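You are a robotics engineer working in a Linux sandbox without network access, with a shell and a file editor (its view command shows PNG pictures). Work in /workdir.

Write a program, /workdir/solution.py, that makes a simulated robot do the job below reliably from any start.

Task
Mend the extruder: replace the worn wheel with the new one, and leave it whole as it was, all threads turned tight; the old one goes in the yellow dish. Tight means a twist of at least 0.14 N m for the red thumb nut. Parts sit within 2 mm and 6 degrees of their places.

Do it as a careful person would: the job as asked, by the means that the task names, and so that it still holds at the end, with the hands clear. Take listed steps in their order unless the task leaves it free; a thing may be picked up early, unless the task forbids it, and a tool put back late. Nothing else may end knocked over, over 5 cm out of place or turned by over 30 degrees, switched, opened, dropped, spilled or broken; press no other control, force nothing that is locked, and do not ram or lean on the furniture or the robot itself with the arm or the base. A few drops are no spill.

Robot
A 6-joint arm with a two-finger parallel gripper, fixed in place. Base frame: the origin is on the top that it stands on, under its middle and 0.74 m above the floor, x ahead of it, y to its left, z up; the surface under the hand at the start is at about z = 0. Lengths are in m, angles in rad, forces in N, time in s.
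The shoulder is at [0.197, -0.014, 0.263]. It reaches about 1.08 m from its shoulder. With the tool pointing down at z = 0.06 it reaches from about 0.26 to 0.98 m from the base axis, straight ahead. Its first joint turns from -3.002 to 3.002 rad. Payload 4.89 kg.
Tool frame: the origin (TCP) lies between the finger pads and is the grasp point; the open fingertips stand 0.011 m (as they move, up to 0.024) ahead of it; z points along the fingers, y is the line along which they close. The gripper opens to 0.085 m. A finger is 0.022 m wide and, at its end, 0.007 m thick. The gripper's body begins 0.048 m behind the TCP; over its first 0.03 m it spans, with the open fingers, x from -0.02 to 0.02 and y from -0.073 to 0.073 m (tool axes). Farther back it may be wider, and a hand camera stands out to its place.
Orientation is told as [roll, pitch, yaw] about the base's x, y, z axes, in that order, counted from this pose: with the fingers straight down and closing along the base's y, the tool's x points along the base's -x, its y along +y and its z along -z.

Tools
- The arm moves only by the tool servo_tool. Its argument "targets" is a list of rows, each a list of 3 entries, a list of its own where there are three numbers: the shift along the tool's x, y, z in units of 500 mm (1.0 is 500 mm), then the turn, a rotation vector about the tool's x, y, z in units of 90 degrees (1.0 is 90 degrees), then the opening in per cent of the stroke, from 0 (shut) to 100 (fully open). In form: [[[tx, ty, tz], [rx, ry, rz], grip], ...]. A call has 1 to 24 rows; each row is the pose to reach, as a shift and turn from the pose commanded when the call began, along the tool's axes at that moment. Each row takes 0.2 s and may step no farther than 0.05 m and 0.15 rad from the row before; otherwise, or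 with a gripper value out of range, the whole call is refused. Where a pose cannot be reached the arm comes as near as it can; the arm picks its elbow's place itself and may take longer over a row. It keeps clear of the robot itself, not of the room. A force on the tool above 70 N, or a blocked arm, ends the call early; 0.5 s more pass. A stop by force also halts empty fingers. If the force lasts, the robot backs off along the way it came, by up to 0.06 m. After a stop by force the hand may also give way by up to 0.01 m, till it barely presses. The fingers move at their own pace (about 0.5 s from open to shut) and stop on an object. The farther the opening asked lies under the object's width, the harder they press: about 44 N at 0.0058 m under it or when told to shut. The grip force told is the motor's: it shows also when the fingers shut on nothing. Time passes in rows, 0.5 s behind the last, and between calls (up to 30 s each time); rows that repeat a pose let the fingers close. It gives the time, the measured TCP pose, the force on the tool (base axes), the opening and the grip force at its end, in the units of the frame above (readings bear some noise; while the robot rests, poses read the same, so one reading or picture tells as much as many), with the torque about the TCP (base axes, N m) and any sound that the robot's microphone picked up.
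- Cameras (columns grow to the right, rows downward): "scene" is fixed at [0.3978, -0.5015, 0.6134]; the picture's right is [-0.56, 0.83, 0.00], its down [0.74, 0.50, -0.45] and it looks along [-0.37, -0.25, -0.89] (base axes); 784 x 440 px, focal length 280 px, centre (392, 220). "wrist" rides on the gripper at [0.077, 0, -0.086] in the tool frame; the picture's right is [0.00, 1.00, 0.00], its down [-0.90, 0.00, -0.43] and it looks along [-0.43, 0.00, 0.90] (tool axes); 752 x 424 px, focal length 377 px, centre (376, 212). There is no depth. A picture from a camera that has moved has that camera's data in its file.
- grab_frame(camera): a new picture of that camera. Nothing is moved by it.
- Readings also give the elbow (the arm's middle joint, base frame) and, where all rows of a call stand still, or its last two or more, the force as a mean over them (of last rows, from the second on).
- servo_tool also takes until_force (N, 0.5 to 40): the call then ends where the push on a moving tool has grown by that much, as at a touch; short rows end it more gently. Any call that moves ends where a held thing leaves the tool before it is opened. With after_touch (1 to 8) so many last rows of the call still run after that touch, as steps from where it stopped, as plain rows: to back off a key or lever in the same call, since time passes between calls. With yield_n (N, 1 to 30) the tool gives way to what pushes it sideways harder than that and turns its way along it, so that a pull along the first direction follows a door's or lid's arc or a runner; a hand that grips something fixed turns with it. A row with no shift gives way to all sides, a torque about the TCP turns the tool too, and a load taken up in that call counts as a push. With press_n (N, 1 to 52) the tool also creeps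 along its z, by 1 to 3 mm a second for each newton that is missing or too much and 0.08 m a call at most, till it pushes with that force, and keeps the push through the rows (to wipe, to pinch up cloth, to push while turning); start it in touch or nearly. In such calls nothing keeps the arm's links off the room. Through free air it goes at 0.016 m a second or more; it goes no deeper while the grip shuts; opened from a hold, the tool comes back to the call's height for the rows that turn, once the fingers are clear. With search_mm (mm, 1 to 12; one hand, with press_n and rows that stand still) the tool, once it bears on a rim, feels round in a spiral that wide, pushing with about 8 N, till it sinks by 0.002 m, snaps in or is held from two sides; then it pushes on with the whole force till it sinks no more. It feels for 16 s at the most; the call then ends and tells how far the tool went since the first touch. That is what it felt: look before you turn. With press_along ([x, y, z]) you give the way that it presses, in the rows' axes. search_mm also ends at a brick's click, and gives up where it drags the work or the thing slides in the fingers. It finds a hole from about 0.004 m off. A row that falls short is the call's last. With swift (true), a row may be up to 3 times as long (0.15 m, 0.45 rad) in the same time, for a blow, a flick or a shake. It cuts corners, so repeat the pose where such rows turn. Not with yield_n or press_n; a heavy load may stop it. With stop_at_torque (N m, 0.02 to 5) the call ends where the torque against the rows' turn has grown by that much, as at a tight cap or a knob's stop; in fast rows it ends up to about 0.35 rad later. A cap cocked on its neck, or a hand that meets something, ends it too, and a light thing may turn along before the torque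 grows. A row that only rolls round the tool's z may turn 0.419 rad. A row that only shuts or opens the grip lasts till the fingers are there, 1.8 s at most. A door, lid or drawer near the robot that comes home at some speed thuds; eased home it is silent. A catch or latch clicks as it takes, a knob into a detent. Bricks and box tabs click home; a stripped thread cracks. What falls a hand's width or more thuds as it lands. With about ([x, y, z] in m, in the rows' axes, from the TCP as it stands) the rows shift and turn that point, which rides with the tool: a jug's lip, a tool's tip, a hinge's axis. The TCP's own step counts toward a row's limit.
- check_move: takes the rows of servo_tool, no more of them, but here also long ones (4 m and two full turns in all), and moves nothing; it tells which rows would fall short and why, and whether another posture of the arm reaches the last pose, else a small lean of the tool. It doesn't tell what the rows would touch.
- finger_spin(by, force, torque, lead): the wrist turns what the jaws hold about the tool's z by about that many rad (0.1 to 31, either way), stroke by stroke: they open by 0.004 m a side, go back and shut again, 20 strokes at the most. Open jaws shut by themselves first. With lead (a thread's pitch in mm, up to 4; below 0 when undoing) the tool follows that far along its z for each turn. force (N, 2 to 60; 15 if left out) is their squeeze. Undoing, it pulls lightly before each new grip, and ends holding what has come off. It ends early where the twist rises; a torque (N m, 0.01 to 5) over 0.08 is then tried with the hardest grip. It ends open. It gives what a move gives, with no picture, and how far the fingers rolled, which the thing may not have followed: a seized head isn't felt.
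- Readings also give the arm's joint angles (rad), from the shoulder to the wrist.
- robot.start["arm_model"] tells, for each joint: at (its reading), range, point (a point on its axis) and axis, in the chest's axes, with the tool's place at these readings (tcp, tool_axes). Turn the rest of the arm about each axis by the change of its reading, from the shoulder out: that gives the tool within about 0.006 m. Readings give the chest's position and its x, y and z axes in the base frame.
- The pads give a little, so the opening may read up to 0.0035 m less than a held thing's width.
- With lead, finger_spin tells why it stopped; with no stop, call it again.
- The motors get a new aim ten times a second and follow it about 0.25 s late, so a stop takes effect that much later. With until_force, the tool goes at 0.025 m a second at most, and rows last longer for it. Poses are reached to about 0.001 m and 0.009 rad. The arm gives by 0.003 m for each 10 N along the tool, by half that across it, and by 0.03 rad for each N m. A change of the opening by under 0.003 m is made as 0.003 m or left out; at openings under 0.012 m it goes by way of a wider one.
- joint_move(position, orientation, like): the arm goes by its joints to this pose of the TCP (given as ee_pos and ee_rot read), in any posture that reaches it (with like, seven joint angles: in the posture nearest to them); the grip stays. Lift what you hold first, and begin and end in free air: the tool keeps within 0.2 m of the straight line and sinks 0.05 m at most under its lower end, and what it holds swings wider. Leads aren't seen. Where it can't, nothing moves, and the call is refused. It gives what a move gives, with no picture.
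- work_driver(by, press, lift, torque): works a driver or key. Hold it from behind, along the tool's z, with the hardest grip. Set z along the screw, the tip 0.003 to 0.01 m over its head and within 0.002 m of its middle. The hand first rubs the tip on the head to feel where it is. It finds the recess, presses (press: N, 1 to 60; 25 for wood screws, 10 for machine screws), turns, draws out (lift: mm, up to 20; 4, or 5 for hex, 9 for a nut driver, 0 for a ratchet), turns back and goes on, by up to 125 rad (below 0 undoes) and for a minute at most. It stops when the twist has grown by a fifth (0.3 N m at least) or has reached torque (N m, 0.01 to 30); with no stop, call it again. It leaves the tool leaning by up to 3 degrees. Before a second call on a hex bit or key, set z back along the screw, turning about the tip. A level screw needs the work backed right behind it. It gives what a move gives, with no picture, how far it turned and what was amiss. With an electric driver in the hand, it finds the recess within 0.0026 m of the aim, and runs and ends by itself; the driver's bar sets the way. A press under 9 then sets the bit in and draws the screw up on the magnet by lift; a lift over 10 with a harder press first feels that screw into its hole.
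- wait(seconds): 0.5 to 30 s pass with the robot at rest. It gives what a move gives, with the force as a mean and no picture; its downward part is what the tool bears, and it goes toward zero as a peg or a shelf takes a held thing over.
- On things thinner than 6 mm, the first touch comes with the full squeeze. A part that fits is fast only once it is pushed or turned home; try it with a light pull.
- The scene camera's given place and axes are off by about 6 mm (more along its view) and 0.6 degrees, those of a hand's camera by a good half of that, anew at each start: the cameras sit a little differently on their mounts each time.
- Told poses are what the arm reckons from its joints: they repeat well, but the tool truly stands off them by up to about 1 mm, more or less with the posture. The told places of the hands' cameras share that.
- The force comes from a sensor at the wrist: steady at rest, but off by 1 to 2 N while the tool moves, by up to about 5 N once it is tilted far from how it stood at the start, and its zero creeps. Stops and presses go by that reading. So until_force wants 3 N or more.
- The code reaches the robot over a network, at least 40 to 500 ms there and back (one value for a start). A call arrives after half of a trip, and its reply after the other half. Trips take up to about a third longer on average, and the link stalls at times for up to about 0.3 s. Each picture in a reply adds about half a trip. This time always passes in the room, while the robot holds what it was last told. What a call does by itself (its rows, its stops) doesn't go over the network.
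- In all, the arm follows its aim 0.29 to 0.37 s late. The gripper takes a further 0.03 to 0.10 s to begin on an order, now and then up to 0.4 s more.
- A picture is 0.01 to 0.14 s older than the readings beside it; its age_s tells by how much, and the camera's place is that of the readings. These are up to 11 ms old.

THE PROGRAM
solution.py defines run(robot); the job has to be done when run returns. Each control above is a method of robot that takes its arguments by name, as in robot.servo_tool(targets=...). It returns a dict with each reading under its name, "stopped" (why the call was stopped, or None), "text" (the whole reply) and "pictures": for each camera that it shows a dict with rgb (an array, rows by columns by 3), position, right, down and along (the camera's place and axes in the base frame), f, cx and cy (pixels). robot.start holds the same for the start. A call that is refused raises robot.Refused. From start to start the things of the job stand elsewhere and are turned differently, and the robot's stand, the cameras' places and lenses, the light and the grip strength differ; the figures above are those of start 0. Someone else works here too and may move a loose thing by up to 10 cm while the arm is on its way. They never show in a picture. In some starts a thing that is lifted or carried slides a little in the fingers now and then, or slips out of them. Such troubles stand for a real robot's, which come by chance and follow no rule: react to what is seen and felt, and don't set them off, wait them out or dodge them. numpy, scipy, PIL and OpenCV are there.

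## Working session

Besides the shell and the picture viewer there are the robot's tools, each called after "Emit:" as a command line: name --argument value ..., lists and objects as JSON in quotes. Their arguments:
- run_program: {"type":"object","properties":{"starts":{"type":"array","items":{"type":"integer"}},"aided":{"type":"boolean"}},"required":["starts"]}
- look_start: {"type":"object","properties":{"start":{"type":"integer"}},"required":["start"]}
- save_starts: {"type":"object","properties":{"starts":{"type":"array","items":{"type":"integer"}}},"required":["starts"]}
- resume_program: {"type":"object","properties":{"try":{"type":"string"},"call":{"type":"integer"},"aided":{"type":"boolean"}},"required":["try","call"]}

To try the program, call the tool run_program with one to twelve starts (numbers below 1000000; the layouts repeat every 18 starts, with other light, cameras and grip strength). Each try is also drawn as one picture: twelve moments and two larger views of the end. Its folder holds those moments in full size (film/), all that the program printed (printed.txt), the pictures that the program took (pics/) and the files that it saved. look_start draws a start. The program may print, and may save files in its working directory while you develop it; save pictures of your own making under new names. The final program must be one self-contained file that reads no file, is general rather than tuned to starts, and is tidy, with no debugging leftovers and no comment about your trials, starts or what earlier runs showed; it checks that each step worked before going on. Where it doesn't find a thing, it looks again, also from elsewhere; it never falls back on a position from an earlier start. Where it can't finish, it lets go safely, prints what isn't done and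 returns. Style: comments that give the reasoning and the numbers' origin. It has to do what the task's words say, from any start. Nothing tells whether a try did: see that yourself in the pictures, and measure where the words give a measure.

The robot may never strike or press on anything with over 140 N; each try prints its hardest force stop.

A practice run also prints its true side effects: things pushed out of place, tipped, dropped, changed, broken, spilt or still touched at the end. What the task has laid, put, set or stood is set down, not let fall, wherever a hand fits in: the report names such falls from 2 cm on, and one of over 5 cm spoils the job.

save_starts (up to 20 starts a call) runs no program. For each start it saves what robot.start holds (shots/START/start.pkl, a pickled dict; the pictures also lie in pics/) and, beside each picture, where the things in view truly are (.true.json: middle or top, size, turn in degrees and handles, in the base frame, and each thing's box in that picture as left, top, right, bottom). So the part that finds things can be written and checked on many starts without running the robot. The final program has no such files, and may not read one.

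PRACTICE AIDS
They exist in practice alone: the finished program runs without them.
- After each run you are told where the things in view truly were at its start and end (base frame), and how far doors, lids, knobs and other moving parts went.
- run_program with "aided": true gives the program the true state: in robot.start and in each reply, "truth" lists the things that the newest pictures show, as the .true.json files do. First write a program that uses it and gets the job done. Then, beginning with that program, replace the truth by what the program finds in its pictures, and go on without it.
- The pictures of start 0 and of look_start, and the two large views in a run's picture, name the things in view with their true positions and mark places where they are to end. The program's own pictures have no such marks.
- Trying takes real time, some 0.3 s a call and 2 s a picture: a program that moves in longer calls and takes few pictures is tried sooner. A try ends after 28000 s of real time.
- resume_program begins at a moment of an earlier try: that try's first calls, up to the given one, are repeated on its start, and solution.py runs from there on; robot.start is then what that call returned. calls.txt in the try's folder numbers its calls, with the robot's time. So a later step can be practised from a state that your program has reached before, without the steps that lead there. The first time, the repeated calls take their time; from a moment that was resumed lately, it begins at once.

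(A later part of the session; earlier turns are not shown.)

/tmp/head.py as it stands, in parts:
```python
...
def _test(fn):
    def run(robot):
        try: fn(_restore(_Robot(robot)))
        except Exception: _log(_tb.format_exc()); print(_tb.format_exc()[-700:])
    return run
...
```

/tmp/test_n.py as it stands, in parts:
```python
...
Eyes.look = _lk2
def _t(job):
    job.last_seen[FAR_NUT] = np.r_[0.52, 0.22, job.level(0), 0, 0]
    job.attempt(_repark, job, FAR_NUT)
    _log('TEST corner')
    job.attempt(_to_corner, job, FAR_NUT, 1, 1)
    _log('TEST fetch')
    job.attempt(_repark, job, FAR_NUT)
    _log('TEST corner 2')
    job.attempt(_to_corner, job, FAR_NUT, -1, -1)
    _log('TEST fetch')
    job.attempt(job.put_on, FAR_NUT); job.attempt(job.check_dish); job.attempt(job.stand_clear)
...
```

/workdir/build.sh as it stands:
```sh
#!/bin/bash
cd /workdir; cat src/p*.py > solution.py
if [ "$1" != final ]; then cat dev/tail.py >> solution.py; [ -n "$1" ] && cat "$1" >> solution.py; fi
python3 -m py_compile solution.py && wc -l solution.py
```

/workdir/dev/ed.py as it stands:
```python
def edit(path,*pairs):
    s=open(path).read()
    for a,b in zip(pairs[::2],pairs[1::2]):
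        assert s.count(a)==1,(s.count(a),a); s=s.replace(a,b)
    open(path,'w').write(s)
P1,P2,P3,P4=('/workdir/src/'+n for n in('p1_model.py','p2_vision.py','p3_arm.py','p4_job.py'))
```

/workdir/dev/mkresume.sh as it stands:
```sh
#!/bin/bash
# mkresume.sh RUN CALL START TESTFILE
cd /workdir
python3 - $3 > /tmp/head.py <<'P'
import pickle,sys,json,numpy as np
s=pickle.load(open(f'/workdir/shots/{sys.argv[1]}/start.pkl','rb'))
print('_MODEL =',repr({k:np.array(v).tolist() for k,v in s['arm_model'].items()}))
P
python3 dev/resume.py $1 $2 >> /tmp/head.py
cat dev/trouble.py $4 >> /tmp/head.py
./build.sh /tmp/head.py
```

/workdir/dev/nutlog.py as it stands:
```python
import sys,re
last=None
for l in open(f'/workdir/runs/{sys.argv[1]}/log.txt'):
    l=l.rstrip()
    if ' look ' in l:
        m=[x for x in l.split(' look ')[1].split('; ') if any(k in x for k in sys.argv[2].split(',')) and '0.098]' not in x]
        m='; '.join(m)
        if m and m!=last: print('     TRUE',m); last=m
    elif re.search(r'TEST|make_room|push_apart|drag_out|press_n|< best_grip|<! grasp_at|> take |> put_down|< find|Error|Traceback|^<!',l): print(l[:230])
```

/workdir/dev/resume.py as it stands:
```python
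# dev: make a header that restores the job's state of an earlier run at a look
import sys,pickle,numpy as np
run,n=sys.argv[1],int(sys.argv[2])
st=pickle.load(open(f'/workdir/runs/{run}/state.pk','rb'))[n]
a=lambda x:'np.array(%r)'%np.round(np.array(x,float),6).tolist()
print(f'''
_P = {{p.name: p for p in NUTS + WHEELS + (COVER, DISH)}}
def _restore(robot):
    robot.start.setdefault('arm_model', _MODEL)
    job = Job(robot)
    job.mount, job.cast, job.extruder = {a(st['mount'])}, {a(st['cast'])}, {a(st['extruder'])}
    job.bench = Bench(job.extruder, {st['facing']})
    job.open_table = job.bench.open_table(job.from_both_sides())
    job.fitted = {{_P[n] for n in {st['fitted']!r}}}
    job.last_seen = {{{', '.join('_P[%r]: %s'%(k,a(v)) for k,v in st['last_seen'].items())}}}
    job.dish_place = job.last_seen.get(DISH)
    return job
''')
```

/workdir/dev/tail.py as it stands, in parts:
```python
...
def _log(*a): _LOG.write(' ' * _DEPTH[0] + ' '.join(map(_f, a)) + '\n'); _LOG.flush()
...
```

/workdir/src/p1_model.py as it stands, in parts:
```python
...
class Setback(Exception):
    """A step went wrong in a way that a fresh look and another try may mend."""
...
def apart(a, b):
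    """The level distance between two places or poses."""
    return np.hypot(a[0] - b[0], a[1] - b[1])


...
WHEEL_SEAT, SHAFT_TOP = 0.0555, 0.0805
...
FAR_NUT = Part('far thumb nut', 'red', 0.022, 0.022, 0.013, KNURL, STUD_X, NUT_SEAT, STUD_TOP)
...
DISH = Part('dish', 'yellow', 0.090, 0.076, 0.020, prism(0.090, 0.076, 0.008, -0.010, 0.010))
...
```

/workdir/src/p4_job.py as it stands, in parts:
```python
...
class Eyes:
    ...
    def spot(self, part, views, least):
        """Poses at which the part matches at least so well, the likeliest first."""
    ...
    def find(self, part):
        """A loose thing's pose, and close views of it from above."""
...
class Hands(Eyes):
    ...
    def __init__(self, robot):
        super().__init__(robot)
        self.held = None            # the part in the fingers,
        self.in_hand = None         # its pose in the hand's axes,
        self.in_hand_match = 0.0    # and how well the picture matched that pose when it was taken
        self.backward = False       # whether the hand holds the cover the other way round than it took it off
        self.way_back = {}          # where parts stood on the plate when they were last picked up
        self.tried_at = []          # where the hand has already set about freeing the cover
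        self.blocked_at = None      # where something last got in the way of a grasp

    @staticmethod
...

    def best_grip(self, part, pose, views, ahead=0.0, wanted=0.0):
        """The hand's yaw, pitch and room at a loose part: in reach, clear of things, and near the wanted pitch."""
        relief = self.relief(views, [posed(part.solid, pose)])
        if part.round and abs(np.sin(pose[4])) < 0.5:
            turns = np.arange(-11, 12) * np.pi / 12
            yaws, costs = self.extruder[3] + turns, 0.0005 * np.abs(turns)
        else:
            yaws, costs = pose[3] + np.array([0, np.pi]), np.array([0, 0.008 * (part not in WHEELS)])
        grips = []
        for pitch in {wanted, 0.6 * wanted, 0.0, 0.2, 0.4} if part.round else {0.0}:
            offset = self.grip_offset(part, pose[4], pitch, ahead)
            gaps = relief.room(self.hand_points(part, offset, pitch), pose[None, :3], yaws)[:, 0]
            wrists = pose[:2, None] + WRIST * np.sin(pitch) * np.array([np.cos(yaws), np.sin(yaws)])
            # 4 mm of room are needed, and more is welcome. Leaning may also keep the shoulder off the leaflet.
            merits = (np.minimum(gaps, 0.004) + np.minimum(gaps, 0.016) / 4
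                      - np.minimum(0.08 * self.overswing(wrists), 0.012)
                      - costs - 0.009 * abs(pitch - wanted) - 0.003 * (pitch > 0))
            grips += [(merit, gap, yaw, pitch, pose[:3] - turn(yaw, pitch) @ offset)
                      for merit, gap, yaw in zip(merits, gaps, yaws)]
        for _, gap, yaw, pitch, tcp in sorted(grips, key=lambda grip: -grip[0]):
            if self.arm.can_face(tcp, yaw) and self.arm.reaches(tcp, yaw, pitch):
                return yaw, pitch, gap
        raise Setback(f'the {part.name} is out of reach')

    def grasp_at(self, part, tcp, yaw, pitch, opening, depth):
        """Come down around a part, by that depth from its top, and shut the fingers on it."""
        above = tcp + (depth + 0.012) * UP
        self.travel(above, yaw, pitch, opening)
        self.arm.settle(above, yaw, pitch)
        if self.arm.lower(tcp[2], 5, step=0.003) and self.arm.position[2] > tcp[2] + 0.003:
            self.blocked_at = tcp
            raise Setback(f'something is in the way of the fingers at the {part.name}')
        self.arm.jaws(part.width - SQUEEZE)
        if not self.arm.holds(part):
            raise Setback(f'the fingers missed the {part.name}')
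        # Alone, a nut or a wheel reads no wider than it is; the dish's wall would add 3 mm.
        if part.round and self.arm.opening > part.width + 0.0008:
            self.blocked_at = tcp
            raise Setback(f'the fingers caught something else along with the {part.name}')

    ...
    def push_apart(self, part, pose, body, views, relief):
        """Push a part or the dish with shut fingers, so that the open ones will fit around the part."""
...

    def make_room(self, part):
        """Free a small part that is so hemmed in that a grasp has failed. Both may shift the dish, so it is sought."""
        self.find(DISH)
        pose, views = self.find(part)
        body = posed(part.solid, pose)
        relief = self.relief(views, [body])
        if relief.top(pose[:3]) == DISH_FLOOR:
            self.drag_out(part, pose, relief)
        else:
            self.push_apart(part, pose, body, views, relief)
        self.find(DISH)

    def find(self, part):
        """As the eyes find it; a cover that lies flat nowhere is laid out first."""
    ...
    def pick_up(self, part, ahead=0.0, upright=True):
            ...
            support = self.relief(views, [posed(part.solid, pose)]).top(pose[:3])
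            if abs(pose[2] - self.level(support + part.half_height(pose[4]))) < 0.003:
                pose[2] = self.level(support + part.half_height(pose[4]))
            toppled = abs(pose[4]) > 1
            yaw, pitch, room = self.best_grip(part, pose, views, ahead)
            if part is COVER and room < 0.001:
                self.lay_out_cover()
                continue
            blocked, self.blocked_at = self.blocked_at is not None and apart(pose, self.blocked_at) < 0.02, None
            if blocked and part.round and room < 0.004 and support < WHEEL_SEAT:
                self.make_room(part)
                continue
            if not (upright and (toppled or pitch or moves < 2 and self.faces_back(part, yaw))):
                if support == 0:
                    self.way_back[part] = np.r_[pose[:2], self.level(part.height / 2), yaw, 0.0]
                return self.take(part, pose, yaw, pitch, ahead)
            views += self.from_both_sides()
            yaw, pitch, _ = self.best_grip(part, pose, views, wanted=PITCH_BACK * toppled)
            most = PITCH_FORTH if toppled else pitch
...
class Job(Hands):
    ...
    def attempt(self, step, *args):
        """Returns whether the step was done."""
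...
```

```bash
cd /workdir/dev && python3 - <<'E'
from ed import *
edit(P4,
'''        self.tried_at = []          # where the hand has already set about freeing the cover
        self.blocked_at = None      # where something last got in the way of a grasp
''','''        self.tried_at = []          # where the hand has already set about freeing a part
        self.blocked = []           # the places and yaws at which something got in the way since the last good grasp
''',
'''            self.blocked_at = tcp
            raise Setback(f'something is in the way''','''            self.blocked.append((tcp, yaw))
            raise Setback(f'something is in the way''',
'''            self.blocked_at = tcp
            raise Setback(f'the fingers caught something else along with the {part.name}')
''','''            self.blocked.append((tcp, yaw))
            raise Setback(f'the fingers caught something else along with the {part.name}')
        self.blocked = []
''',
'''    def best_grip(self, part, pose, views, ahead=0.0, wanted=0.0):
''','''    def blocked_yaws(self, place):
        return [yaw for tcp, yaw in self.blocked if apart(tcp, place) < 0.02]

    def best_grip(self, part, pose, views, ahead=0.0, wanted=0.0):
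''',
'''            yaws, costs = self.extruder[3] + turns, 0.0005 * np.abs(turns)
''','''            yaws = self.extruder[3] + turns
            # What has blocked a finger before is likely to do so again within 0.4 rad, from either end.
            costs = 0.0005 * np.abs(turns) + sum(0.005 * np.cos(yaws - yaw) ** 8 for yaw in self.blocked_yaws(pose))
''',
'''    def make_room(self, part):
        """Free a small part that is so hemmed in that a grasp has failed. Both may shift the dish, so it is sought."""
        self.find(DISH)
''','''    def follow_dish(self):
        """Find the dish and the worn wheel anew, since both shift when they are touched."""
        views = self.find(DISH)[1]
        for pose in () if WORN_WHEEL in self.fitted else self.spot(WORN_WHEEL, views, 0.6)[:1]:
            self.last_seen[WORN_WHEEL] = pose

    def make_room(self, part):
        """Free a small part that is so hemmed in that the fingers do not get around it."""
        self.follow_dish()
''',
'''            self.push_apart(part, pose, body, views, relief)
        self.find(DISH)
''','''            self.push_apart(part, pose, body, views, relief)
        self.follow_dish()
''',
'''            blocked, self.blocked_at = self.blocked_at is not None and apart(pose, self.blocked_at) < 0.02, None
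            if blocked and part.round and room < 0.004 and support < WHEEL_SEAT:
''','''            # One blocked grasp calls for more room; two, where there seems to be enough.
            if part.round and not moves and support < WHEEL_SEAT and len(self.blocked_yaws(pose)) > (room > 0.004):
''')
E
cd /workdir && sed -n 1,3p runs/063_start235/calls.txt && wc -l runs/063_start235/calls.txt && grep -n -B6 -A3 "TEST fetch" runs/063_start235/log.txt | head -14 | cut -c1-200; sed -n 455,466p runs/063_start235/calls.txt | cut -c1-150
```

```text
1 2.3 s servo_tool
2 2.7 s grab_frame
3 3.2 s grab_frame
867 runs/063_start235/calls.txt
401-#210 servo  t 1484.1000 (0.5760, 0.3223, 0.0672) (0.0000, -0.0030, 0.7790) F (0.1000, -0.3000, 0.0000) T (0.0400, -0.0300, 0.0000) w 0.0000  
402-#211 servo {'until_force': 3} t 1489.0000 (0.5763, 0.3224, 0.0504) (0.0000, -0.0030, 0.7790) F (-0.3000, -0.7000, 0.6000) T (0.1000, -0.0300, 0.0000) w 0.0000  STOP touch
403-#212 servo {'press_n': 4} t 1492.4000 (0.5661, 0.3426, 0.0503) (-0.0040, -0.0040, 0.7770) F (0.5000, -2.5000, 4.6000) T (-0.0300, -0.0100, 0.0000) w 0.0000  
404-#213 servo  t 1494.4000 (0.5664, 0.3427, 0.1453) (0.0050, 0.0000, 0.7790) F (0.2000, 0.0000, -0.1000) T (0.0200, 0.0200, -0.0300) w 0.0000  
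405-#214 servo  t 1498.3000 (0.4532, 0.1700, 0.3094) (0.0000, 0.0020, 2.3580) F (-0.2000, -0.7000, -0.3000) T (0.1000, -0.0400, -0.0300) w 0.0852  
406-#215 look r cover [0.453, 0.171, 0.088] y46.0 t0; umb nut [0.426, 0.143, 0.098] y47.0 t0; umb nut [0.563, 0.346, 0.02] y-66.0 t0; n wheel [0.555, 0.31, 0.021] y45.0 t0; ow dish [0.557, 0.311, 0.02
407:TEST fetch
408-> pick_up far thumb nut 0.0000
409- > find far thumb nut
410-  #216 servo  t 1501.8000 (0.5752, 0.3259, 0.1589) (0.0020, -0.0050, 2.3580) F (-0.1000, -0.8000, 0.1000) T (0.1200, -0.0200, -0.0200) w 0.0852  
--
1052-    #495 servo  t 2074.2000 (0.5683, 0.3116, 0.0649) (0.0000, -0.0020, 0.0060) F (-0.6000, 0.3000, 0.3000) T (-0.0400, -0.1000, -0.0300) w 0.0343  
1053-    #496 servo {'until_force': 5} t 2076.5000 (0.5686, 0.3109, 0.0527) (-0.0020, -0.0020, 0.0060) F (-0.6000, 0.0000, 1.4000) T (-0.0100, -0.1000, -0.0200) w 0.0343  STOP touch
1054-   <! grasp_at Setback('something is in the way of the fingers at the far thumb nut')
455 1482.7 s servo_tool
456 1484.1 s servo_tool
457 1489.0 s servo_tool
458 1492.4 s servo_tool
459 1494.4 s servo_tool
460 1498.3 s servo_tool
461 1498.7 s grab_frame
462 1501.8 s servo_tool
463 1502.2 s grab_frame
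464 1506.3 s servo_tool
465 1506.7 s grab_frame
466 1508.2 s check_move
```

```bash
cd /workdir && python3 - <<'E'
s=open('dev/test_n.py').read()
a=s.index("def _t(job):")
s=s[:a]+'''def _t(job):
    _log('TEST fetch')
    job.attempt(_repark, job, FAR_NUT)
    _log('TEST corner 2')
    job.attempt(_to_corner, job, FAR_NUT, -1, -1)
    _log('TEST fetch')
    job.attempt(job.put_on, FAR_NUT); job.attempt(job.check_dish); job.attempt(job.stand_clear)
run = _test(_t)
'''
open('/tmp/test_n2.py','w').write(s.replace('> 700','> 520'))
E
dev/mkresume.sh 063_start235 215 19 /tmp/test_n2.py; awk 'length>120' src/p*.py
```

```text
1778 solution.py
```

Emit:
resume_program --try "063_start235" --call 461 --aided true

```text
start 235: the program ran to its end; ended at 2572 s after 400 calls; force stops 0; side effects: none; picture: runs/064_start235/film.png
truly, at the start (base frame, m): new wheel middle [0.322, 0.127, 0.017], turned 165.0 degrees; extruder cover middle [0.453, 0.17, 0.087], turned 45.0 degrees; red thumb nut middle [0.426, 0.143, 0.098], turned 45.0 degrees; red thumb nut middle [0.479, 0.197, 0.098], turned 45.0 degrees; feed scrap top [0.541, 0.294, 0.013], turned 45.0 degrees; extruder middle [0.453, 0.17, 0.056], turned 45.0 degrees; repair jig plate middle [0.442, 0.18, 0.01], turned 45.0 degrees
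truly, at the end (base frame, m): extruder cover middle [0.453, 0.17, 0.087], turned 47.0 degrees; red thumb nut middle [0.426, 0.142, 0.098], turned 48.0 degrees; red thumb nut middle [0.479, 0.197, 0.098], turned -87.0 degrees; worn wheel middle [0.557, 0.31, 0.021], turned 46.0 degrees; feed scrap top [0.558, 0.311, 0.013], turned 45.0 degrees; extruder leaflet middle [0.202, 0.334, 0.133], turned 41.0 degrees
Setback: something is in the way of the fingers at the far thumb nut.
Setback: the far thumb nut was not found.
Setback: the far thumb nut was not found.
```

```bash
cd /workdir; python3 dev/nutlog.py 064_start235 nut,dish,wheel | cut -c1-220 | head -120
```

```text
     TRUE umb nut [0.564, 0.346, 0.02] y-49.0 t0; n wheel [0.555, 0.31, 0.021] y45.0 t0; ow dish [0.557, 0.311, 0.02] y45.0 t0
TEST fetch
 < find ([0.5654 0.3456 0.0217 0.7884 0.0000], (V8, V10))
 < best_grip (0.7884, 0.0000, -0.0057)
 > take far thumb nut [0.5654 0.3456 0.0200 0.7884 0.0000] 0.7884 0.0000 0.0000
   <! grasp_at Setback('something is in the way of the fingers at the far thumb nut')
<! pick_up Setback('something is in the way of the fingers at the far thumb nut')
 < find ([0.5652 0.3458 0.0212 0.7884 0.0000], (V46, V48))
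 < best_grip (-0.2588, 0.0000, -0.0060)
 > make_room far thumb nut
  < find ([0.5586 0.3115 0.0200 0.7777 0.0000], (V51, V53))
  < find ([0.5651 0.3458 0.0213 0.7884 0.0000], (V55, V58))
  > drag_out far thumb nut [0.5651 0.3458 0.0213 0.7884 0.0000] <<run_path>.Relief object at 0x7fd623776060>
   #62 servo {'press_n': 4} t 1643.6000 (0.5639, 0.3449, 0.0504) (0.0000, -0.0020, -0.7840) F (-1.3000, -0.7000, 4.8000) T (0.0300, -0.0500, -0.0300) w 0.0000
   #63 servo {'press_n': 4} t 1646.8000 (0.5760, 0.3278, 0.0504) (0.0020, 0.0010, -0.7820) F (-2.0000, 1.1000, 4.5000) T (0.1100, -0.0700, 0.0000) w 0.0000
     TRUE umb nut [0.576, 0.328, 0.02] y-49.0 t0; n wheel [0.556, 0.309, 0.021] y45.0 t0; ow dish [0.558, 0.311, 0.02] y45.0 t0
  < find ([0.5589 0.3103 0.0200 0.7750 0.0000], (V66, V68))
 < find ([0.5773 0.3285 0.0211 0.7884 0.0000], (V81, V83))
 < best_grip (0.7884, 0.0000, 0.0020)
 > take far thumb nut [0.5773 0.3285 0.0200 0.7884 0.0000] 0.7884 0.0000 0.0000
     TRUE umb nut [0.577, 0.328, 0.02] y-49.0 t0; n wheel [0.556, 0.309, 0.021] y45.0 t0; ow dish [0.558, 0.311, 0.02] y45.0 t0
     TRUE umb nut [0.454, 0.169, 0.289] y41.0 t0; n wheel [0.556, 0.309, 0.021] y45.0 t0; ow dish [0.558, 0.311, 0.02] y45.0 t0
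> put_down [0.3192 0.1622 0.0165 0.7884 0.0000]
     TRUE umb nut [0.318, 0.162, 0.046] y-49.0 t0; n wheel [0.556, 0.309, 0.021] y45.0 t0; ow dish [0.558, 0.311, 0.02] y45.0 t0
TEST corner 2
     TRUE umb nut [0.318, 0.162, 0.016] y-49.0 t0; n wheel [0.556, 0.309, 0.021] y45.0 t0; ow dish [0.558, 0.311, 0.02] y45.0 t0
< find ([0.5592 0.3113 0.0200 0.7740 0.0000], (V102, V104))
 < find ([0.3186 0.1617 0.0176 0.7884 0.0000], (V106, V108))
 < best_grip (0.7884, 0.0000, 0.0279)
 > take far thumb nut [0.3186 0.1617 0.0165 0.7884 0.0000] 0.7884 0.0000 0.0000
     TRUE umb nut [0.317, 0.162, 0.016] y-49.0 t0; n wheel [0.556, 0.309, 0.021] y45.0 t0; ow dish [0.558, 0.311, 0.02] y45.0 t0
> put_down [0.5435 0.2960 0.0200 0.7740 0.0000]
     TRUE umb nut [0.543, 0.296, 0.049] y-50.0 t0; n wheel [0.556, 0.309, 0.021] y45.0 t0; ow dish [0.558, 0.311, 0.02] y45.0 t0
     TRUE umb nut [0.544, 0.295, 0.022] y-49.0 t38; n wheel [0.556, 0.309, 0.021] y45.0 t0; ow dish [0.558, 0.311, 0.02] y45.0 t0
<! find Setback('the far thumb nut was not found')
< find ([0.5591 0.3114 0.0200 0.7745 0.0000], (V191, V193))
<! pick_up Setback('the far thumb nut was not found')
< find ([0.5585 0.3107 0.0200 0.7748 0.0000], (V263, V266))
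 < find ([0.5438 0.2918 0.0223 0.7884 0.0000], (V300, V302))
 < best_grip (0.7884, 0.0000, -0.0020)
 > take far thumb nut [0.5438 0.2918 0.0200 0.7884 0.0000] 0.7884 0.0000 0.0000
     TRUE umb nut [0.545, 0.294, 0.022] y-65.0 t38; n wheel [0.557, 0.31, 0.021] y46.0 t0; ow dish [0.558, 0.311, 0.02] y45.0 t0
> put_down [0.5428 0.2953 0.0200 0.7748 0.0000]
     TRUE umb nut [0.541, 0.294, 0.052] y-66.0 t38; n wheel [0.557, 0.31, 0.021] y46.0 t0; ow dish [0.558, 0.311, 0.02] y45.0 t0
     TRUE umb nut [0.543, 0.296, 0.022] y-68.0 t24; n wheel [0.557, 0.31, 0.021] y46.0 t0; ow dish [0.558, 0.311, 0.02] y45.0 t0
< find ([0.5426 0.2949 0.0225 0.7884 0.0000], (V347, V349))
#353 servo {'press_n': 4} t 2319.8000 (0.5525, 0.2775, 0.0477) (0.0000, -0.0020, 0.7780) F (-0.9000, 0.8000, 0.2000) T (-0.1000, -0.1500, 0.0000) w 0.0000
     TRUE umb nut [0.542, 0.297, 0.02] y-70.0 t0; n wheel [0.557, 0.31, 0.021] y46.0 t0; ow dish [0.558, 0.311, 0.02] y45.0 t0
TEST fetch
  < find ([0.5430 0.2971 0.0207 0.7884 0.0000], (V362, V364))
  < best_grip (0.8009, 0.0000, 0.0020)
  > take far thumb nut [0.5430 0.2971 0.0200 0.7884 0.0000] 0.8009 0.0000 0.0000
     TRUE umb nut [0.542, 0.297, 0.02] y-67.0 t0; n wheel [0.557, 0.31, 0.021] y46.0 t0; ow dish [0.558, 0.311, 0.02] y45.0 t0
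     TRUE umb nut [0.478, 0.197, 0.119] y-67.0 t1; n wheel [0.557, 0.31, 0.021] y46.0 t0; ow dish [0.558, 0.311, 0.02] y45.0 t0
  #378 servo {'press_n': 6, 'search_mm': 3} t 2374.4000 (0.4815, 0.1975, 0.1238) (0.0020, 0.0540, 0.7960) F (-2.1000, -0.6000, 0.8000) T (-0.0500, -0.2700, -0.0200) w 0.0204 the tool went since the first touch: [0.0004, 
     TRUE n wheel [0.557, 0.31, 0.021] y46.0 t0; ow dish [0.558, 0.311, 0.02] y45.0 t0
  < find ([0.5585 0.3103 0.0217 0.7884 0.0000], (V396, V398))
```

```bash
cd /workdir && ./build.sh final && awk 'length>120' solution.py; diff old/solution_final_v7.py solution.py; cp solution.py old/solution_final_v8.py; rm -rf old/src_v8; cp -r src old/src_v8; python3 -m pyflakes solution.py 2>&1 | head; grep -nE "open\(|pickle|truth|_log|TEST" solution.py
```

```text
1642 solution.py
167a168
> SHUT_HAND = finger_boxes(0) + BODY_BOXES
726c727
<     def sweep(self, place, yaw):
---
>     def sweep(self, place, yaw, tries=6):
729d729
<         self.rise(z)
731a732
>         stops = [(np.r_[self.aim[:2], z], self.yaw)] * int(z > self.aim[2] + 0.002)
734,737c735,743
<             self.move([self.axis[0] + radius * np.cos(angle), self.axis[1] + radius * np.sin(angle), z], angle, 0.0)
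<         if z > place[2] + 0.01:
<             self.move([place[0], place[1], z], yaw, 0.0)
<         self.move(place, yaw, 0.0, rest=1)
---
>             stops.append((np.r_[(self.axis + radius * turn(angle)[:, 0])[:2], z], angle))
>         stops += [(np.r_[place[:2], z], yaw)] * int(z > place[2] + 0.01) + [(place, yaw)]
>         for stop, heading in stops:
>             self.move(stop, heading, 0.0, rest=1)
>             if tries and "meet the robot's body" in self.reply['text']:
>                 # Far to the side the upper arm lies along the mast on the robot's base; a swing forward frees it.
>                 angle = -0.1 * np.sign(self.bearing(self.aim))
>                 self.move(self.axis + turn(angle) @ (self.aim - self.axis), self.yaw + angle)
>                 return self.sweep(place, yaw, tries - 1)
1040c1046,1047
<         self.tried_at = []          # where the hand has already set about freeing the cover
---
>         self.tried_at = []          # where the hand has already set about freeing a part
>         self.blocked = []           # the places and yaws at which something got in the way since the last good grasp
1088a1096,1098
>     def blocked_yaws(self, place):
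>         return [yaw for tcp, yaw in self.blocked if apart(tcp, place) < 0.02]
> 
1094c1104,1106
<             yaws, costs = self.extruder[3] + turns, 0.0005 * np.abs(turns)
---
>             yaws = self.extruder[3] + turns
>             # What has blocked a finger before is likely to do so again within 0.4 rad, from either end.
>             costs = 0.0005 * np.abs(turns) + sum(0.005 * np.cos(yaws - yaw) ** 8 for yaw in self.blocked_yaws(pose))
1118a1131
>             self.blocked.append((tcp, yaw))
1122a1136,1140
>         # Alone, a nut or a wheel reads no wider than it is; the dish's wall would add 3 mm.
>         if part.round and self.arm.opening > part.width + 0.0008:
>             self.blocked.append((tcp, yaw))
>             raise Setback(f'the fingers caught something else along with the {part.name}')
>         self.blocked = []
1283,1287c1301,1306
<     def openness(self, pose, relief):
<         """The room that the open hand would have at the cover, if that lay flat at a pose."""
<         middle = np.r_[pose[:2], self.level(COVER.height / 2)]
<         holds = middle + np.outer(np.linspace(-0.03, 0.03, 7), turn(pose[3])[:, 0])
<         gaps = relief.room(self.hand_points(COVER, self.grip_offset(COVER), 0.0), holds, pose[3] + np.array([0, np.pi]))
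---
>     def openness(self, part, pose, relief):
>         """The room that the open hand would have at a part, if that lay flat on the plate at a pose."""
>         middle = np.r_[pose[:2], self.level(part.height / 2)]
>         holds = middle + np.outer([0] if part.round else np.linspace(-0.03, 0.03, 7), turn(pose[3])[:, 0])
>         yaws = pose[3] + np.arange(0, 2 * np.pi, np.pi / 6 if part.round else np.pi)
>         gaps = relief.room(self.hand_points(part, self.grip_offset(part), 0.0), holds, yaws)
1292,1293c1311,1312
<     def cover_pushes(self, pose, body, relief):
<         """Pushes square to the cover's sides, as (gain, the fingertips' start, their way, the relief after it)."""
---
>     def part_pushes(self, part, pose, body, relief):
>         """Pushes square to a part's sides, as (gain, the fingertips' start, their way, the relief after it)."""
1295c1314
<         for axes in map(turn, pose[3] + np.arange(4) * QUARTER):
---
>         for axes in map(turn, pose[3] + np.arange(0, 2 * np.pi, np.pi / 18 if part.round else QUARTER)):
1297c1316
<             for aside in np.array([0, -0.7, 0.7]) * y.max():
---
>             for aside in np.array([0] if part.round else [0, -0.7, 0.7]) * y.max():
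1305c1324
<                 lengths = np.arange(0, 0.045 if aside else 0.105, 0.01)
---
>                 lengths = np.arange(0, 0.045 if aside or part.round else 0.105, 0.01)
1309c1328
<                     gain = self.openness(move + [0, 0, 0, pose[3], 0], relief) - 0.25 * shoved
---
>                     gain = self.openness(part, move + [0, 0, 0, pose[3], 0], relief) - 0.25 * shoved
1312c1331
<     def dish_pushes(self, pose, body, views):
---
>     def dish_pushes(self, part, pose, body, views):
1325c1344
<                 yield self.openness(pose, after) - 0.25 * shoved - 0.002, tips, 0.029 * way, after
---
>                 yield self.openness(part, pose, after) - 0.25 * shoved - 0.002, tips, 0.029 * way, after
1342,1344c1361,1363
<     def push_apart(self, pose, body, views, relief):
<         """Push the cover or the dish with shut fingers, so that the open ones will fit around the cover."""
<         hand, pushes = underside(finger_boxes(0) + BODY_BOXES), list(self.cover_pushes(pose, body, relief))
---
>     def push_apart(self, part, pose, body, views, relief):
>         """Push a part or the dish with shut fingers, so that the open ones will fit around the part."""
>         hand, pushes = underside(SHUT_HAND), list(self.part_pushes(part, pose, body, relief))
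1346c1365
<             pushes += self.dish_pushes(pose, body, views)
---
>             pushes += self.dish_pushes(part, pose, body, views)
1382c1401,1440
<                 self.push_apart(pose, body, views, relief)
---
>                 self.push_apart(COVER, pose, body, views, relief)
> 
>     def drag_out(self, part, pose, relief):
>         """Draw a small part off the dish's walls under the shut fingertips, since no finger fits behind it."""
>         dish, yaws = self.last_seen[DISH], np.array(self.yaws(pose, *np.arange(-11, 12) * np.pi / 12))
>         # It stays 5 mm inside the walls, or the dish would go along.
>         inside = np.array([DISH.length, DISH.width]) / 2 - DISH_WALL - part.width / 2 - 0.005
>         places = posed(lattice((*-inside, 0), (*inside, 0), 0.003), np.r_[dish[:2], pose[2], dish[3], 0])
>         room = relief.room(self.hand_points(part, self.grip_offset(part, pose[4]), 0.0), places, yaws).max(axis=0)
>         room = np.minimum(room, relief.gaps(places) - part.width / 2)
>         way = places[np.argmax(room - 0.1 * apart(places.T, pose))] - pose[:3]
>         # The tips may stand a little off the part's middle, to keep off a wall that is higher than it.
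>         top = pose[:3] + (part.half_height(pose[4]) + fingertip(0)) * UP
>         spots, hand = top + lattice((-0.004, -0.004, 0), (0.004, 0.004, 0), 0.003), underside(SHUT_HAND)
>         gaps = np.minimum(relief.room(hand, spots, yaws), relief.room(hand, spots + way, yaws))
>         k, i = np.unravel_index(np.argmax(np.minimum(gaps, 0.004) - apart(spots.T, pose) / 4), gaps.shape)
>         self.travel(spots[i] + 0.015 * UP, yaws[k], opening=0.0)
>         # The pads hold better on it than it does on the dish, so a light press, once built up, takes it along.
>         if self.arm.lower(top[2] - 0.004, 3, step=0.001):
>             self.arm.move(self.arm.aim, rest=4, press_n=4)
>             self.arm.move(self.arm.aim + way, step=0.002, press_n=4)
>         self.release()
> 
>     def follow_dish(self):
>         """Find the dish and the worn wheel anew, since both shift when they are touched."""
>         views = self.find(DISH)[1]
>         for pose in () if WORN_WHEEL in self.fitted else self.spot(WORN_WHEEL, views, 0.6)[:1]:
>             self.last_seen[WORN_WHEEL] = pose
> 
>     def make_room(self, part):
>         """Free a small part that is so hemmed in that the fingers do not get around it."""
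>         self.follow_dish()
>         pose, views = self.find(part)
>         body = posed(part.solid, pose)
>         relief = self.relief(views, [body])
>         if relief.top(pose[:3]) == DISH_FLOOR:
>             self.drag_out(part, pose, relief)
>         else:
>             self.push_apart(part, pose, body, views, relief)
>         self.follow_dish()
1410a1469,1472
>                 continue
>             # One blocked grasp calls for more room; two, where there seems to be enough.
>             if part.round and not moves and support < WHEEL_SEAT and len(self.blocked_yaws(pose)) > (room > 0.004):
>                 self.make_room(part)
python3.13: No module named pyflakes
```

Emit:
run_program --starts '[244,245,246,247,248,249,250,251,252,253,254,255]' --aided false

```text
start 244: the program ran to its end; ended at 1291 s after 346 calls; force stops 0; side effects: none; picture: runs/065_start244/film.png
truly, at the start (base frame, m): new wheel middle [0.52, 0.209, 0.017], turned -135.0 degrees; extruder cover middle [0.523, 0.099, 0.087], turned 45.0 degrees; red thumb nut middle [0.496, 0.072, 0.098], turned 45.0 degrees; red thumb nut middle [0.55, 0.126, 0.098], turned 45.0 degrees; feed scrap top [0.612, 0.223, 0.013], turned 45.0 degrees; yellow dish middle [0.612, 0.223, 0.02], turned 45.0 degrees; extruder middle [0.523, 0.099, 0.056], turned 45.0 degrees; extruder leaflet middle [0.308, 0.27, 0.133], turned 50.0 degrees; repair jig plate middle [0.513, 0.11, 0.01], turned 45.0 degrees
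truly, at the end (base frame, m): extruder cover middle [0.524, 0.1, 0.087], turned 44.0 degrees; red thumb nut middle [0.496, 0.073, 0.098], turned 17.0 degrees; red thumb nut middle [0.551, 0.125, 0.098], turned -86.0 degrees; worn wheel middle [0.611, 0.223, 0.021], turned 45.0 degrees; feed scrap top [0.612, 0.223, 0.013], turned 45.0 degrees; extruder leaflet middle [0.341, 0.282, 0.133], turned 52.0 degrees
Setback: a part slipped out of the fingers.
Setback: a part slipped out of the fingers.
Setback: the fingers missed the near thumb nut.
Done: the new wheel is in, the cover is on, both nuts are tight and the worn wheel is in the dish.

start 245: the program ran to its end; ended at 1232 s after 287 calls; force stops 0; side effects: none; picture: runs/065_start245/film.png
truly, at the start (base frame, m): new wheel middle [0.4, 0.141, 0.017], turned 160.0 degrees; extruder cover middle [0.559, 0.134, 0.087], turned 45.0 degrees; red thumb nut middle [0.532, 0.108, 0.098], turned 45.0 degrees; red thumb nut middle [0.585, 0.161, 0.098], turned 45.0 degrees; feed scrap top [0.647, 0.258, 0.013], turned 45.0 degrees; extruder middle [0.559, 0.134, 0.056], turned 45.0 degrees; repair jig plate middle [0.548, 0.145, 0.01], turned 45.0 degrees
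truly, at the end (base frame, m): extruder cover middle [0.559, 0.134, 0.087], turned 44.0 degrees; red thumb nut middle [0.531, 0.108, 0.098], turned 14.0 degrees; red thumb nut middle [0.586, 0.161, 0.098], turned 25.0 degrees; worn wheel middle [0.646, 0.258, 0.021], turned 45.0 degrees; feed scrap top [0.647, 0.258, 0.013], turned 45.0 degrees; extruder leaflet middle [0.414, 0.38, 0.133], turned 42.0 degrees
Setback: the fingers missed the new wheel.
Done: the new wheel is in, the cover is on, both nuts are tight and the worn wheel is in the dish.

start 246: the program ran to its end; ended at 1344 s after 332 calls; force stops 0; side effects: none; picture: runs/065_start246/film.png
truly, at the start (base frame, m): new wheel middle [0.544, 0.191, 0.017], turned -109.0 degrees; extruder cover middle [0.488, 0.134, 0.087], turned 45.0 degrees; red thumb nut middle [0.461, 0.108, 0.098], turned 45.0 degrees; red thumb nut middle [0.515, 0.161, 0.098], turned 45.0 degrees; worn wheel middle [0.488, 0.134, 0.073], turned 45.0 degrees; feed scrap top [0.576, 0.258, 0.013], turned 45.0 degrees; extruder leaflet middle [0.277, 0.304, 0.133], turned 44.0 degrees; yellow dish middle [0.576, 0.258, 0.02], turned 45.0 degrees; extruder middle [0.488, 0.134, 0.056], turned 45.0 degrees; repair jig plate middle [0.477, 0.145, 0.01], turned 45.0 degrees
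truly, at the end (base frame, m): extruder cover middle [0.489, 0.135, 0.087], turned 45.0 degrees; red thumb nut middle [0.462, 0.108, 0.098], turned -12.0 degrees; red thumb nut middle [0.515, 0.161, 0.098], turned -90.0 degrees; worn wheel middle [0.576, 0.257, 0.021], turned 45.0 degrees; feed scrap top [0.576, 0.258, 0.013], turned 45.0 degrees; extruder leaflet middle [0.302, 0.316, 0.133], turned 45.0 degrees
Setback: a part slipped out of the fingers.
Done: the new wheel is in, the cover is on, both nuts are tight and the worn wheel is in the dish.

start 247: the program ran to its end; ended at 1183 s after 273 calls; force stops 0; side effects: none; picture: runs/065_start247/film.png
truly, at the start (base frame, m): new wheel middle [0.432, 0.114, 0.017], turned -84.0 degrees; extruder cover middle [0.559, 0.134, 0.087], turned 45.0 degrees; red thumb nut middle [0.532, 0.108, 0.098], turned 45.0 degrees; red thumb nut middle [0.585, 0.161, 0.098], turned 45.0 degrees; feed scrap top [0.647, 0.258, 0.013], turned 45.0 degrees; extruder leaflet middle [0.42, 0.367, 0.133], turned 48.0 degrees; yellow dish middle [0.647, 0.258, 0.02], turned 45.0 degrees; extruder middle [0.559, 0.134, 0.056], turned 45.0 degrees; repair jig plate middle [0.548, 0.145, 0.01], turned 45.0 degrees
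truly, at the end (base frame, m): extruder cover middle [0.56, 0.135, 0.087], turned 46.0 degrees; red thumb nut middle [0.532, 0.107, 0.098], turned 16.0 degrees; red thumb nut middle [0.585, 0.162, 0.098], turned -92.0 degrees; worn wheel middle [0.647, 0.258, 0.021], turned 46.0 degrees; feed scrap top [0.647, 0.258, 0.013], turned 45.0 degrees; extruder leaflet middle [0.42, 0.367, 0.133], turned 48.0 degrees
Done: the new wheel is in, the cover is on, both nuts are tight and the worn wheel is in the dish.

start 248: the program ran to its end; ended at 1176 s after 282 calls; force stops 0; side effects: none; picture: runs/065_start248/film.png
truly, at the start (base frame, m): new wheel middle [0.347, 0.141, 0.017], turned -1.0 degrees; extruder cover middle [0.523, 0.17, 0.087], turned 45.0 degrees; red thumb nut middle [0.496, 0.143, 0.098], turned 45.0 degrees; red thumb nut middle [0.55, 0.197, 0.098], turned 45.0 degrees; feed scrap top [0.612, 0.294, 0.013], turned 45.0 degrees
truly, at the end (base frame, m): extruder cover middle [0.524, 0.17, 0.087], turned 45.0 degrees; red thumb nut middle [0.497, 0.143, 0.098], turned 17.0 degrees; red thumb nut middle [0.55, 0.197, 0.098], turned 23.0 degrees; worn wheel middle [0.612, 0.294, 0.021], turned 38.0 degrees; feed scrap top [0.612, 0.294, 0.013], turned 45.0 degrees; extruder leaflet middle [0.377, 0.438, 0.133], turned 49.0 degrees
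Setback: a part slipped out of the fingers.
Done: the new wheel is in, the cover is on, both nuts are tight and the worn wheel is in the dish.

start 249: the program ran to its end; ended at 1309 s after 363 calls; force stops 0; side effects: none; picture: runs/065_start249/film.png
truly, at the start (base frame, m): new wheel middle [0.339, 0.016, 0.017], turned -21.0 degrees; extruder cover middle [0.523, 0.099, 0.087], turned 45.0 degrees; red thumb nut middle [0.496, 0.072, 0.098], turned 45.0 degrees; red thumb nut middle [0.55, 0.126, 0.098], turned 45.0 degrees; feed scrap top [0.596, 0.212, 0.013], turned -125.0 degrees; extruder leaflet middle [0.331, 0.343, 0.133], turned 43.0 degrees; extruder middle [0.523, 0.099, 0.056], turned 45.0 degrees; yellow dish middle [0.596, 0.212, 0.02], turned -125.0 degrees; repair jig plate middle [0.513, 0.11, 0.01], turned 45.0 degrees
truly, at the end (base frame, m): extruder cover middle [0.525, 0.1, 0.087], turned 46.0 degrees; red thumb nut middle [0.497, 0.072, 0.098], turned 44.0 degrees; red thumb nut middle [0.55, 0.126, 0.098], turned 15.0 degrees; worn wheel middle [0.596, 0.211, 0.021], turned 45.0 degrees; feed scrap top [0.596, 0.212, 0.013], turned -125.0 degrees; extruder leaflet middle [0.331, 0.343, 0.133], turned 43.0 degrees
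Setback: the fingers missed the near thumb nut.
Setback: a part slipped out of the fingers.
Done: the new wheel is in, the cover is on, both nuts are tight and the worn wheel is in the dish.

start 250: the program ran to its end; ended at 1200 s after 284 calls; force stops 0; side effects: none; picture: runs/065_start250/film.png
truly, at the start (base frame, m): new wheel middle [0.329, 0.168, 0.017], turned 47.0 degrees; extruder cover middle [0.453, 0.17, 0.087], turned 45.0 degrees; red thumb nut middle [0.426, 0.143, 0.098], turned 45.0 degrees; red thumb nut middle [0.479, 0.197, 0.098], turned 45.0 degrees; feed scrap top [0.541, 0.294, 0.013], turned 45.0 degrees; extruder middle [0.453, 0.17, 0.056], turned 45.0 degrees; repair jig plate middle [0.442, 0.18, 0.01], turned 45.0 degrees; yellow dish middle [0.541, 0.294, 0.02], turned 45.0 degrees
truly, at the end (base frame, m): extruder cover middle [0.453, 0.17, 0.087], turned 46.0 degrees; red thumb nut middle [0.426, 0.143, 0.098], turned 82.0 degrees; red thumb nut middle [0.479, 0.197, 0.098], turned 17.0 degrees; worn wheel middle [0.541, 0.293, 0.021], turned 46.0 degrees; feed scrap top [0.541, 0.294, 0.013], turned 45.0 degrees; extruder leaflet middle [0.272, 0.387, 0.133], turned 54.0 degrees
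Setback: the fingers missed the near thumb nut.
Done: the new wheel is in, the cover is on, both nuts are tight and the worn wheel is in the dish.

start 251: the program ran to its end; ended at 1126 s after 267 calls; force stops 0; side effects: none; picture: runs/065_start251/film.png
truly, at the start (base frame, m): new wheel middle [0.421, 0.17, 0.017], turned 143.0 degrees; extruder cover middle [0.559, 0.134, 0.087], turned 45.0 degrees; red thumb nut middle [0.532, 0.107, 0.098], turned 45.0 degrees; red thumb nut middle [0.585, 0.161, 0.098], turned 45.0 degrees; feed scrap top [0.647, 0.258, 0.013], turned 45.0 degrees; yellow dish middle [0.647, 0.258, 0.02], turned 45.0 degrees; extruder middle [0.559, 0.134, 0.056], turned 45.0 degrees; extruder leaflet middle [0.335, 0.301, 0.133], turned 40.0 degrees; repair jig plate middle [0.548, 0.145, 0.01], turned 45.0 degrees
truly, at the end (base frame, m): extruder cover middle [0.559, 0.134, 0.087], turned 44.0 degrees; red thumb nut middle [0.532, 0.108, 0.098], turned 18.0 degrees; red thumb nut middle [0.586, 0.161, 0.098], turned 12.0 degrees; worn wheel middle [0.647, 0.258, 0.021], turned 46.0 degrees; feed scrap top [0.647, 0.258, 0.013], turned 45.0 degrees; extruder leaflet middle [0.335, 0.301, 0.133], turned 40.0 degrees
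Done: the new wheel is in, the cover is on, both nuts are tight and the worn wheel is in the dish.

start 252: the program ran to its end; ended at 1139 s after 270 calls; force stops 0; side effects: none; picture: runs/065_start252/film.png
truly, at the start (base frame, m): new wheel middle [0.33, -0.337, 0.017], turned -132.0 degrees; extruder cover middle [0.25, -0.49, 0.087], turned -90.0 degrees; red thumb nut middle [0.25, -0.452, 0.098], turned -90.0 degrees; red thumb nut middle [0.25, -0.528, 0.098], turned -90.0 degrees; feed scrap top [0.275, -0.64, 0.013], turned -90.0 degrees
truly, at the end (base frame, m): extruder cover middle [0.25, -0.49, 0.087], turned -91.0 degrees; red thumb nut middle [0.251, -0.452, 0.098], turned -66.0 degrees; red thumb nut middle [0.249, -0.528, 0.098], turned -102.0 degrees; worn wheel middle [0.274, -0.64, 0.021], turned -95.0 degrees; feed scrap top [0.275, -0.64, 0.013], turned -90.0 degrees; extruder leaflet middle [0.535, -0.438, 0.133], turned -96.0 degrees
Setback: a part slipped out of the fingers.
Done: the new wheel is in, the cover is on, both nuts are tight and the worn wheel is in the dish.

start 253: the program ran to its end; ended at 1268 s after 291 calls; force stops 0; side effects: none; picture: runs/065_start253/film.png
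truly, at the start (base frame, m): new wheel middle [0.322, 0.127, 0.017], turned 165.0 degrees; extruder cover middle [0.453, 0.17, 0.087], turned 45.0 degrees; red thumb nut middle [0.426, 0.143, 0.098], turned 45.0 degrees; red thumb nut middle [0.479, 0.197, 0.098], turned 45.0 degrees; feed scrap top [0.541, 0.293, 0.013], turned 45.0 degrees; yellow dish middle [0.541, 0.293, 0.02], turned 45.0 degrees; extruder middle [0.453, 0.17, 0.056], turned 45.0 degrees; repair jig plate middle [0.442, 0.18, 0.01], turned 45.0 degrees
truly, at the end (base frame, m): extruder cover middle [0.453, 0.169, 0.087], turned 44.0 degrees; red thumb nut middle [0.425, 0.143, 0.098], turned 37.0 degrees; red thumb nut middle [0.48, 0.196, 0.098], turned -72.0 degrees; worn wheel middle [0.541, 0.293, 0.021], turned 45.0 degrees; feed scrap top [0.541, 0.293, 0.013], turned 45.0 degrees; extruder leaflet middle [0.202, 0.334, 0.133], turned 41.0 degrees
Setback: a part slipped out of the fingers.
Done: the new wheel is in, the cover is on, both nuts are tight and the worn wheel is in the dish.

start 254: the program ran to its end; ended at 1174 s after 265 calls; force stops 0; side effects: none; picture: runs/065_start254/film.png
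truly, at the start (base frame, m): new wheel middle [0.464, 0.163, 0.017], turned -125.0 degrees; extruder cover middle [0.523, 0.099, 0.087], turned 45.0 degrees; red thumb nut middle [0.496, 0.072, 0.098], turned 45.0 degrees; red thumb nut middle [0.55, 0.126, 0.098], turned 45.0 degrees; feed scrap top [0.612, 0.223, 0.013], turned 45.0 degrees; yellow dish middle [0.612, 0.223, 0.02], turned 45.0 degrees; extruder middle [0.523, 0.099, 0.056], turned 45.0 degrees; extruder leaflet middle [0.317, 0.287, 0.133], turned 45.0 degrees; repair jig plate middle [0.513, 0.11, 0.01], turned 45.0 degrees
truly, at the end (base frame, m): extruder cover middle [0.523, 0.099, 0.087], turned 45.0 degrees; red thumb nut middle [0.496, 0.072, 0.098], turned 19.0 degrees; worn wheel middle [0.612, 0.222, 0.021], turned 45.0 degrees; feed scrap top [0.612, 0.223, 0.013], turned 45.0 degrees; extruder leaflet middle [0.332, 0.295, 0.133], turned 45.0 degrees
Done: the new wheel is in, the cover is on, both nuts are tight and the worn wheel is in the dish.

start 255: the program ran to its end; ended at 1246 s after 326 calls; force stops 0; side effects: none; picture: runs/065_start255/film.png
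truly, at the start (base frame, m): new wheel middle [0.502, 0.188, 0.017], turned 73.0 degrees; extruder cover middle [0.453, 0.099, 0.087], turned 45.0 degrees; red thumb nut middle [0.426, 0.072, 0.098], turned 45.0 degrees; red thumb nut middle [0.479, 0.126, 0.098], turned 45.0 degrees; feed scrap top [0.365, 0.151, 0.013], turned -44.0 degrees; extruder middle [0.453, 0.099, 0.056], turned 45.0 degrees; repair jig plate middle [0.442, 0.11, 0.01], turned 45.0 degrees; yellow dish middle [0.365, 0.151, 0.02], turned -44.0 degrees
truly, at the end (base frame, m): extruder cover middle [0.452, 0.099, 0.087], turned 44.0 degrees; red thumb nut middle [0.425, 0.073, 0.098], turned 61.0 degrees; red thumb nut middle [0.48, 0.126, 0.098], turned -25.0 degrees; worn wheel middle [0.365, 0.151, 0.021], turned 44.0 degrees; feed scrap top [0.365, 0.151, 0.013], turned -44.0 degrees; extruder leaflet middle [0.313, 0.364, 0.133], turned 54.0 degrees
Setback: a part slipped out of the fingers.
Setback: a part slipped out of the fingers.
Setback: a part slipped out of the fingers.
Done: the new wheel is in, the cover is on, both nuts are tight and the worn wheel is in the dish.
```

```bash
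cd /workdir; cmp solution.py old/solution_final_v8.py && echo same; ls runs/065_start254 runs/065_start254/film; ls runs/065_start254/pics | tail -12; cat runs/065_start254/printed.txt; tail -5 runs/065_start254/calls.txt
```

```text
same
runs/065_start254:
calls.txt
film
film.png
pics
printed.txt
solution.py

runs/065_start254/film:
00_0s.png
01_14s.png
02_36s.png
03_63s.png
04_141s.png
05_279s.png
06_445s.png
07_545s.png
08_642s.png
09_803s.png
10_1010s.png
11_1174s.png
274_wrist.json
274_wrist.png
276_wrist.json
276_wrist.png
286_wrist.json
286_wrist.png
288_wrist.json
288_wrist.png
290_wrist.json
290_wrist.png
293_wrist.json
293_wrist.png
Done: the new wheel is in, the cover is on, both nuts are tight and the worn wheel is in the dish.
261 1160.2 s servo_tool
262 1160.5 s grab_frame
263 1166.3 s servo_tool
264 1171.8 s servo_tool
265 1173.4 s servo_tool
```

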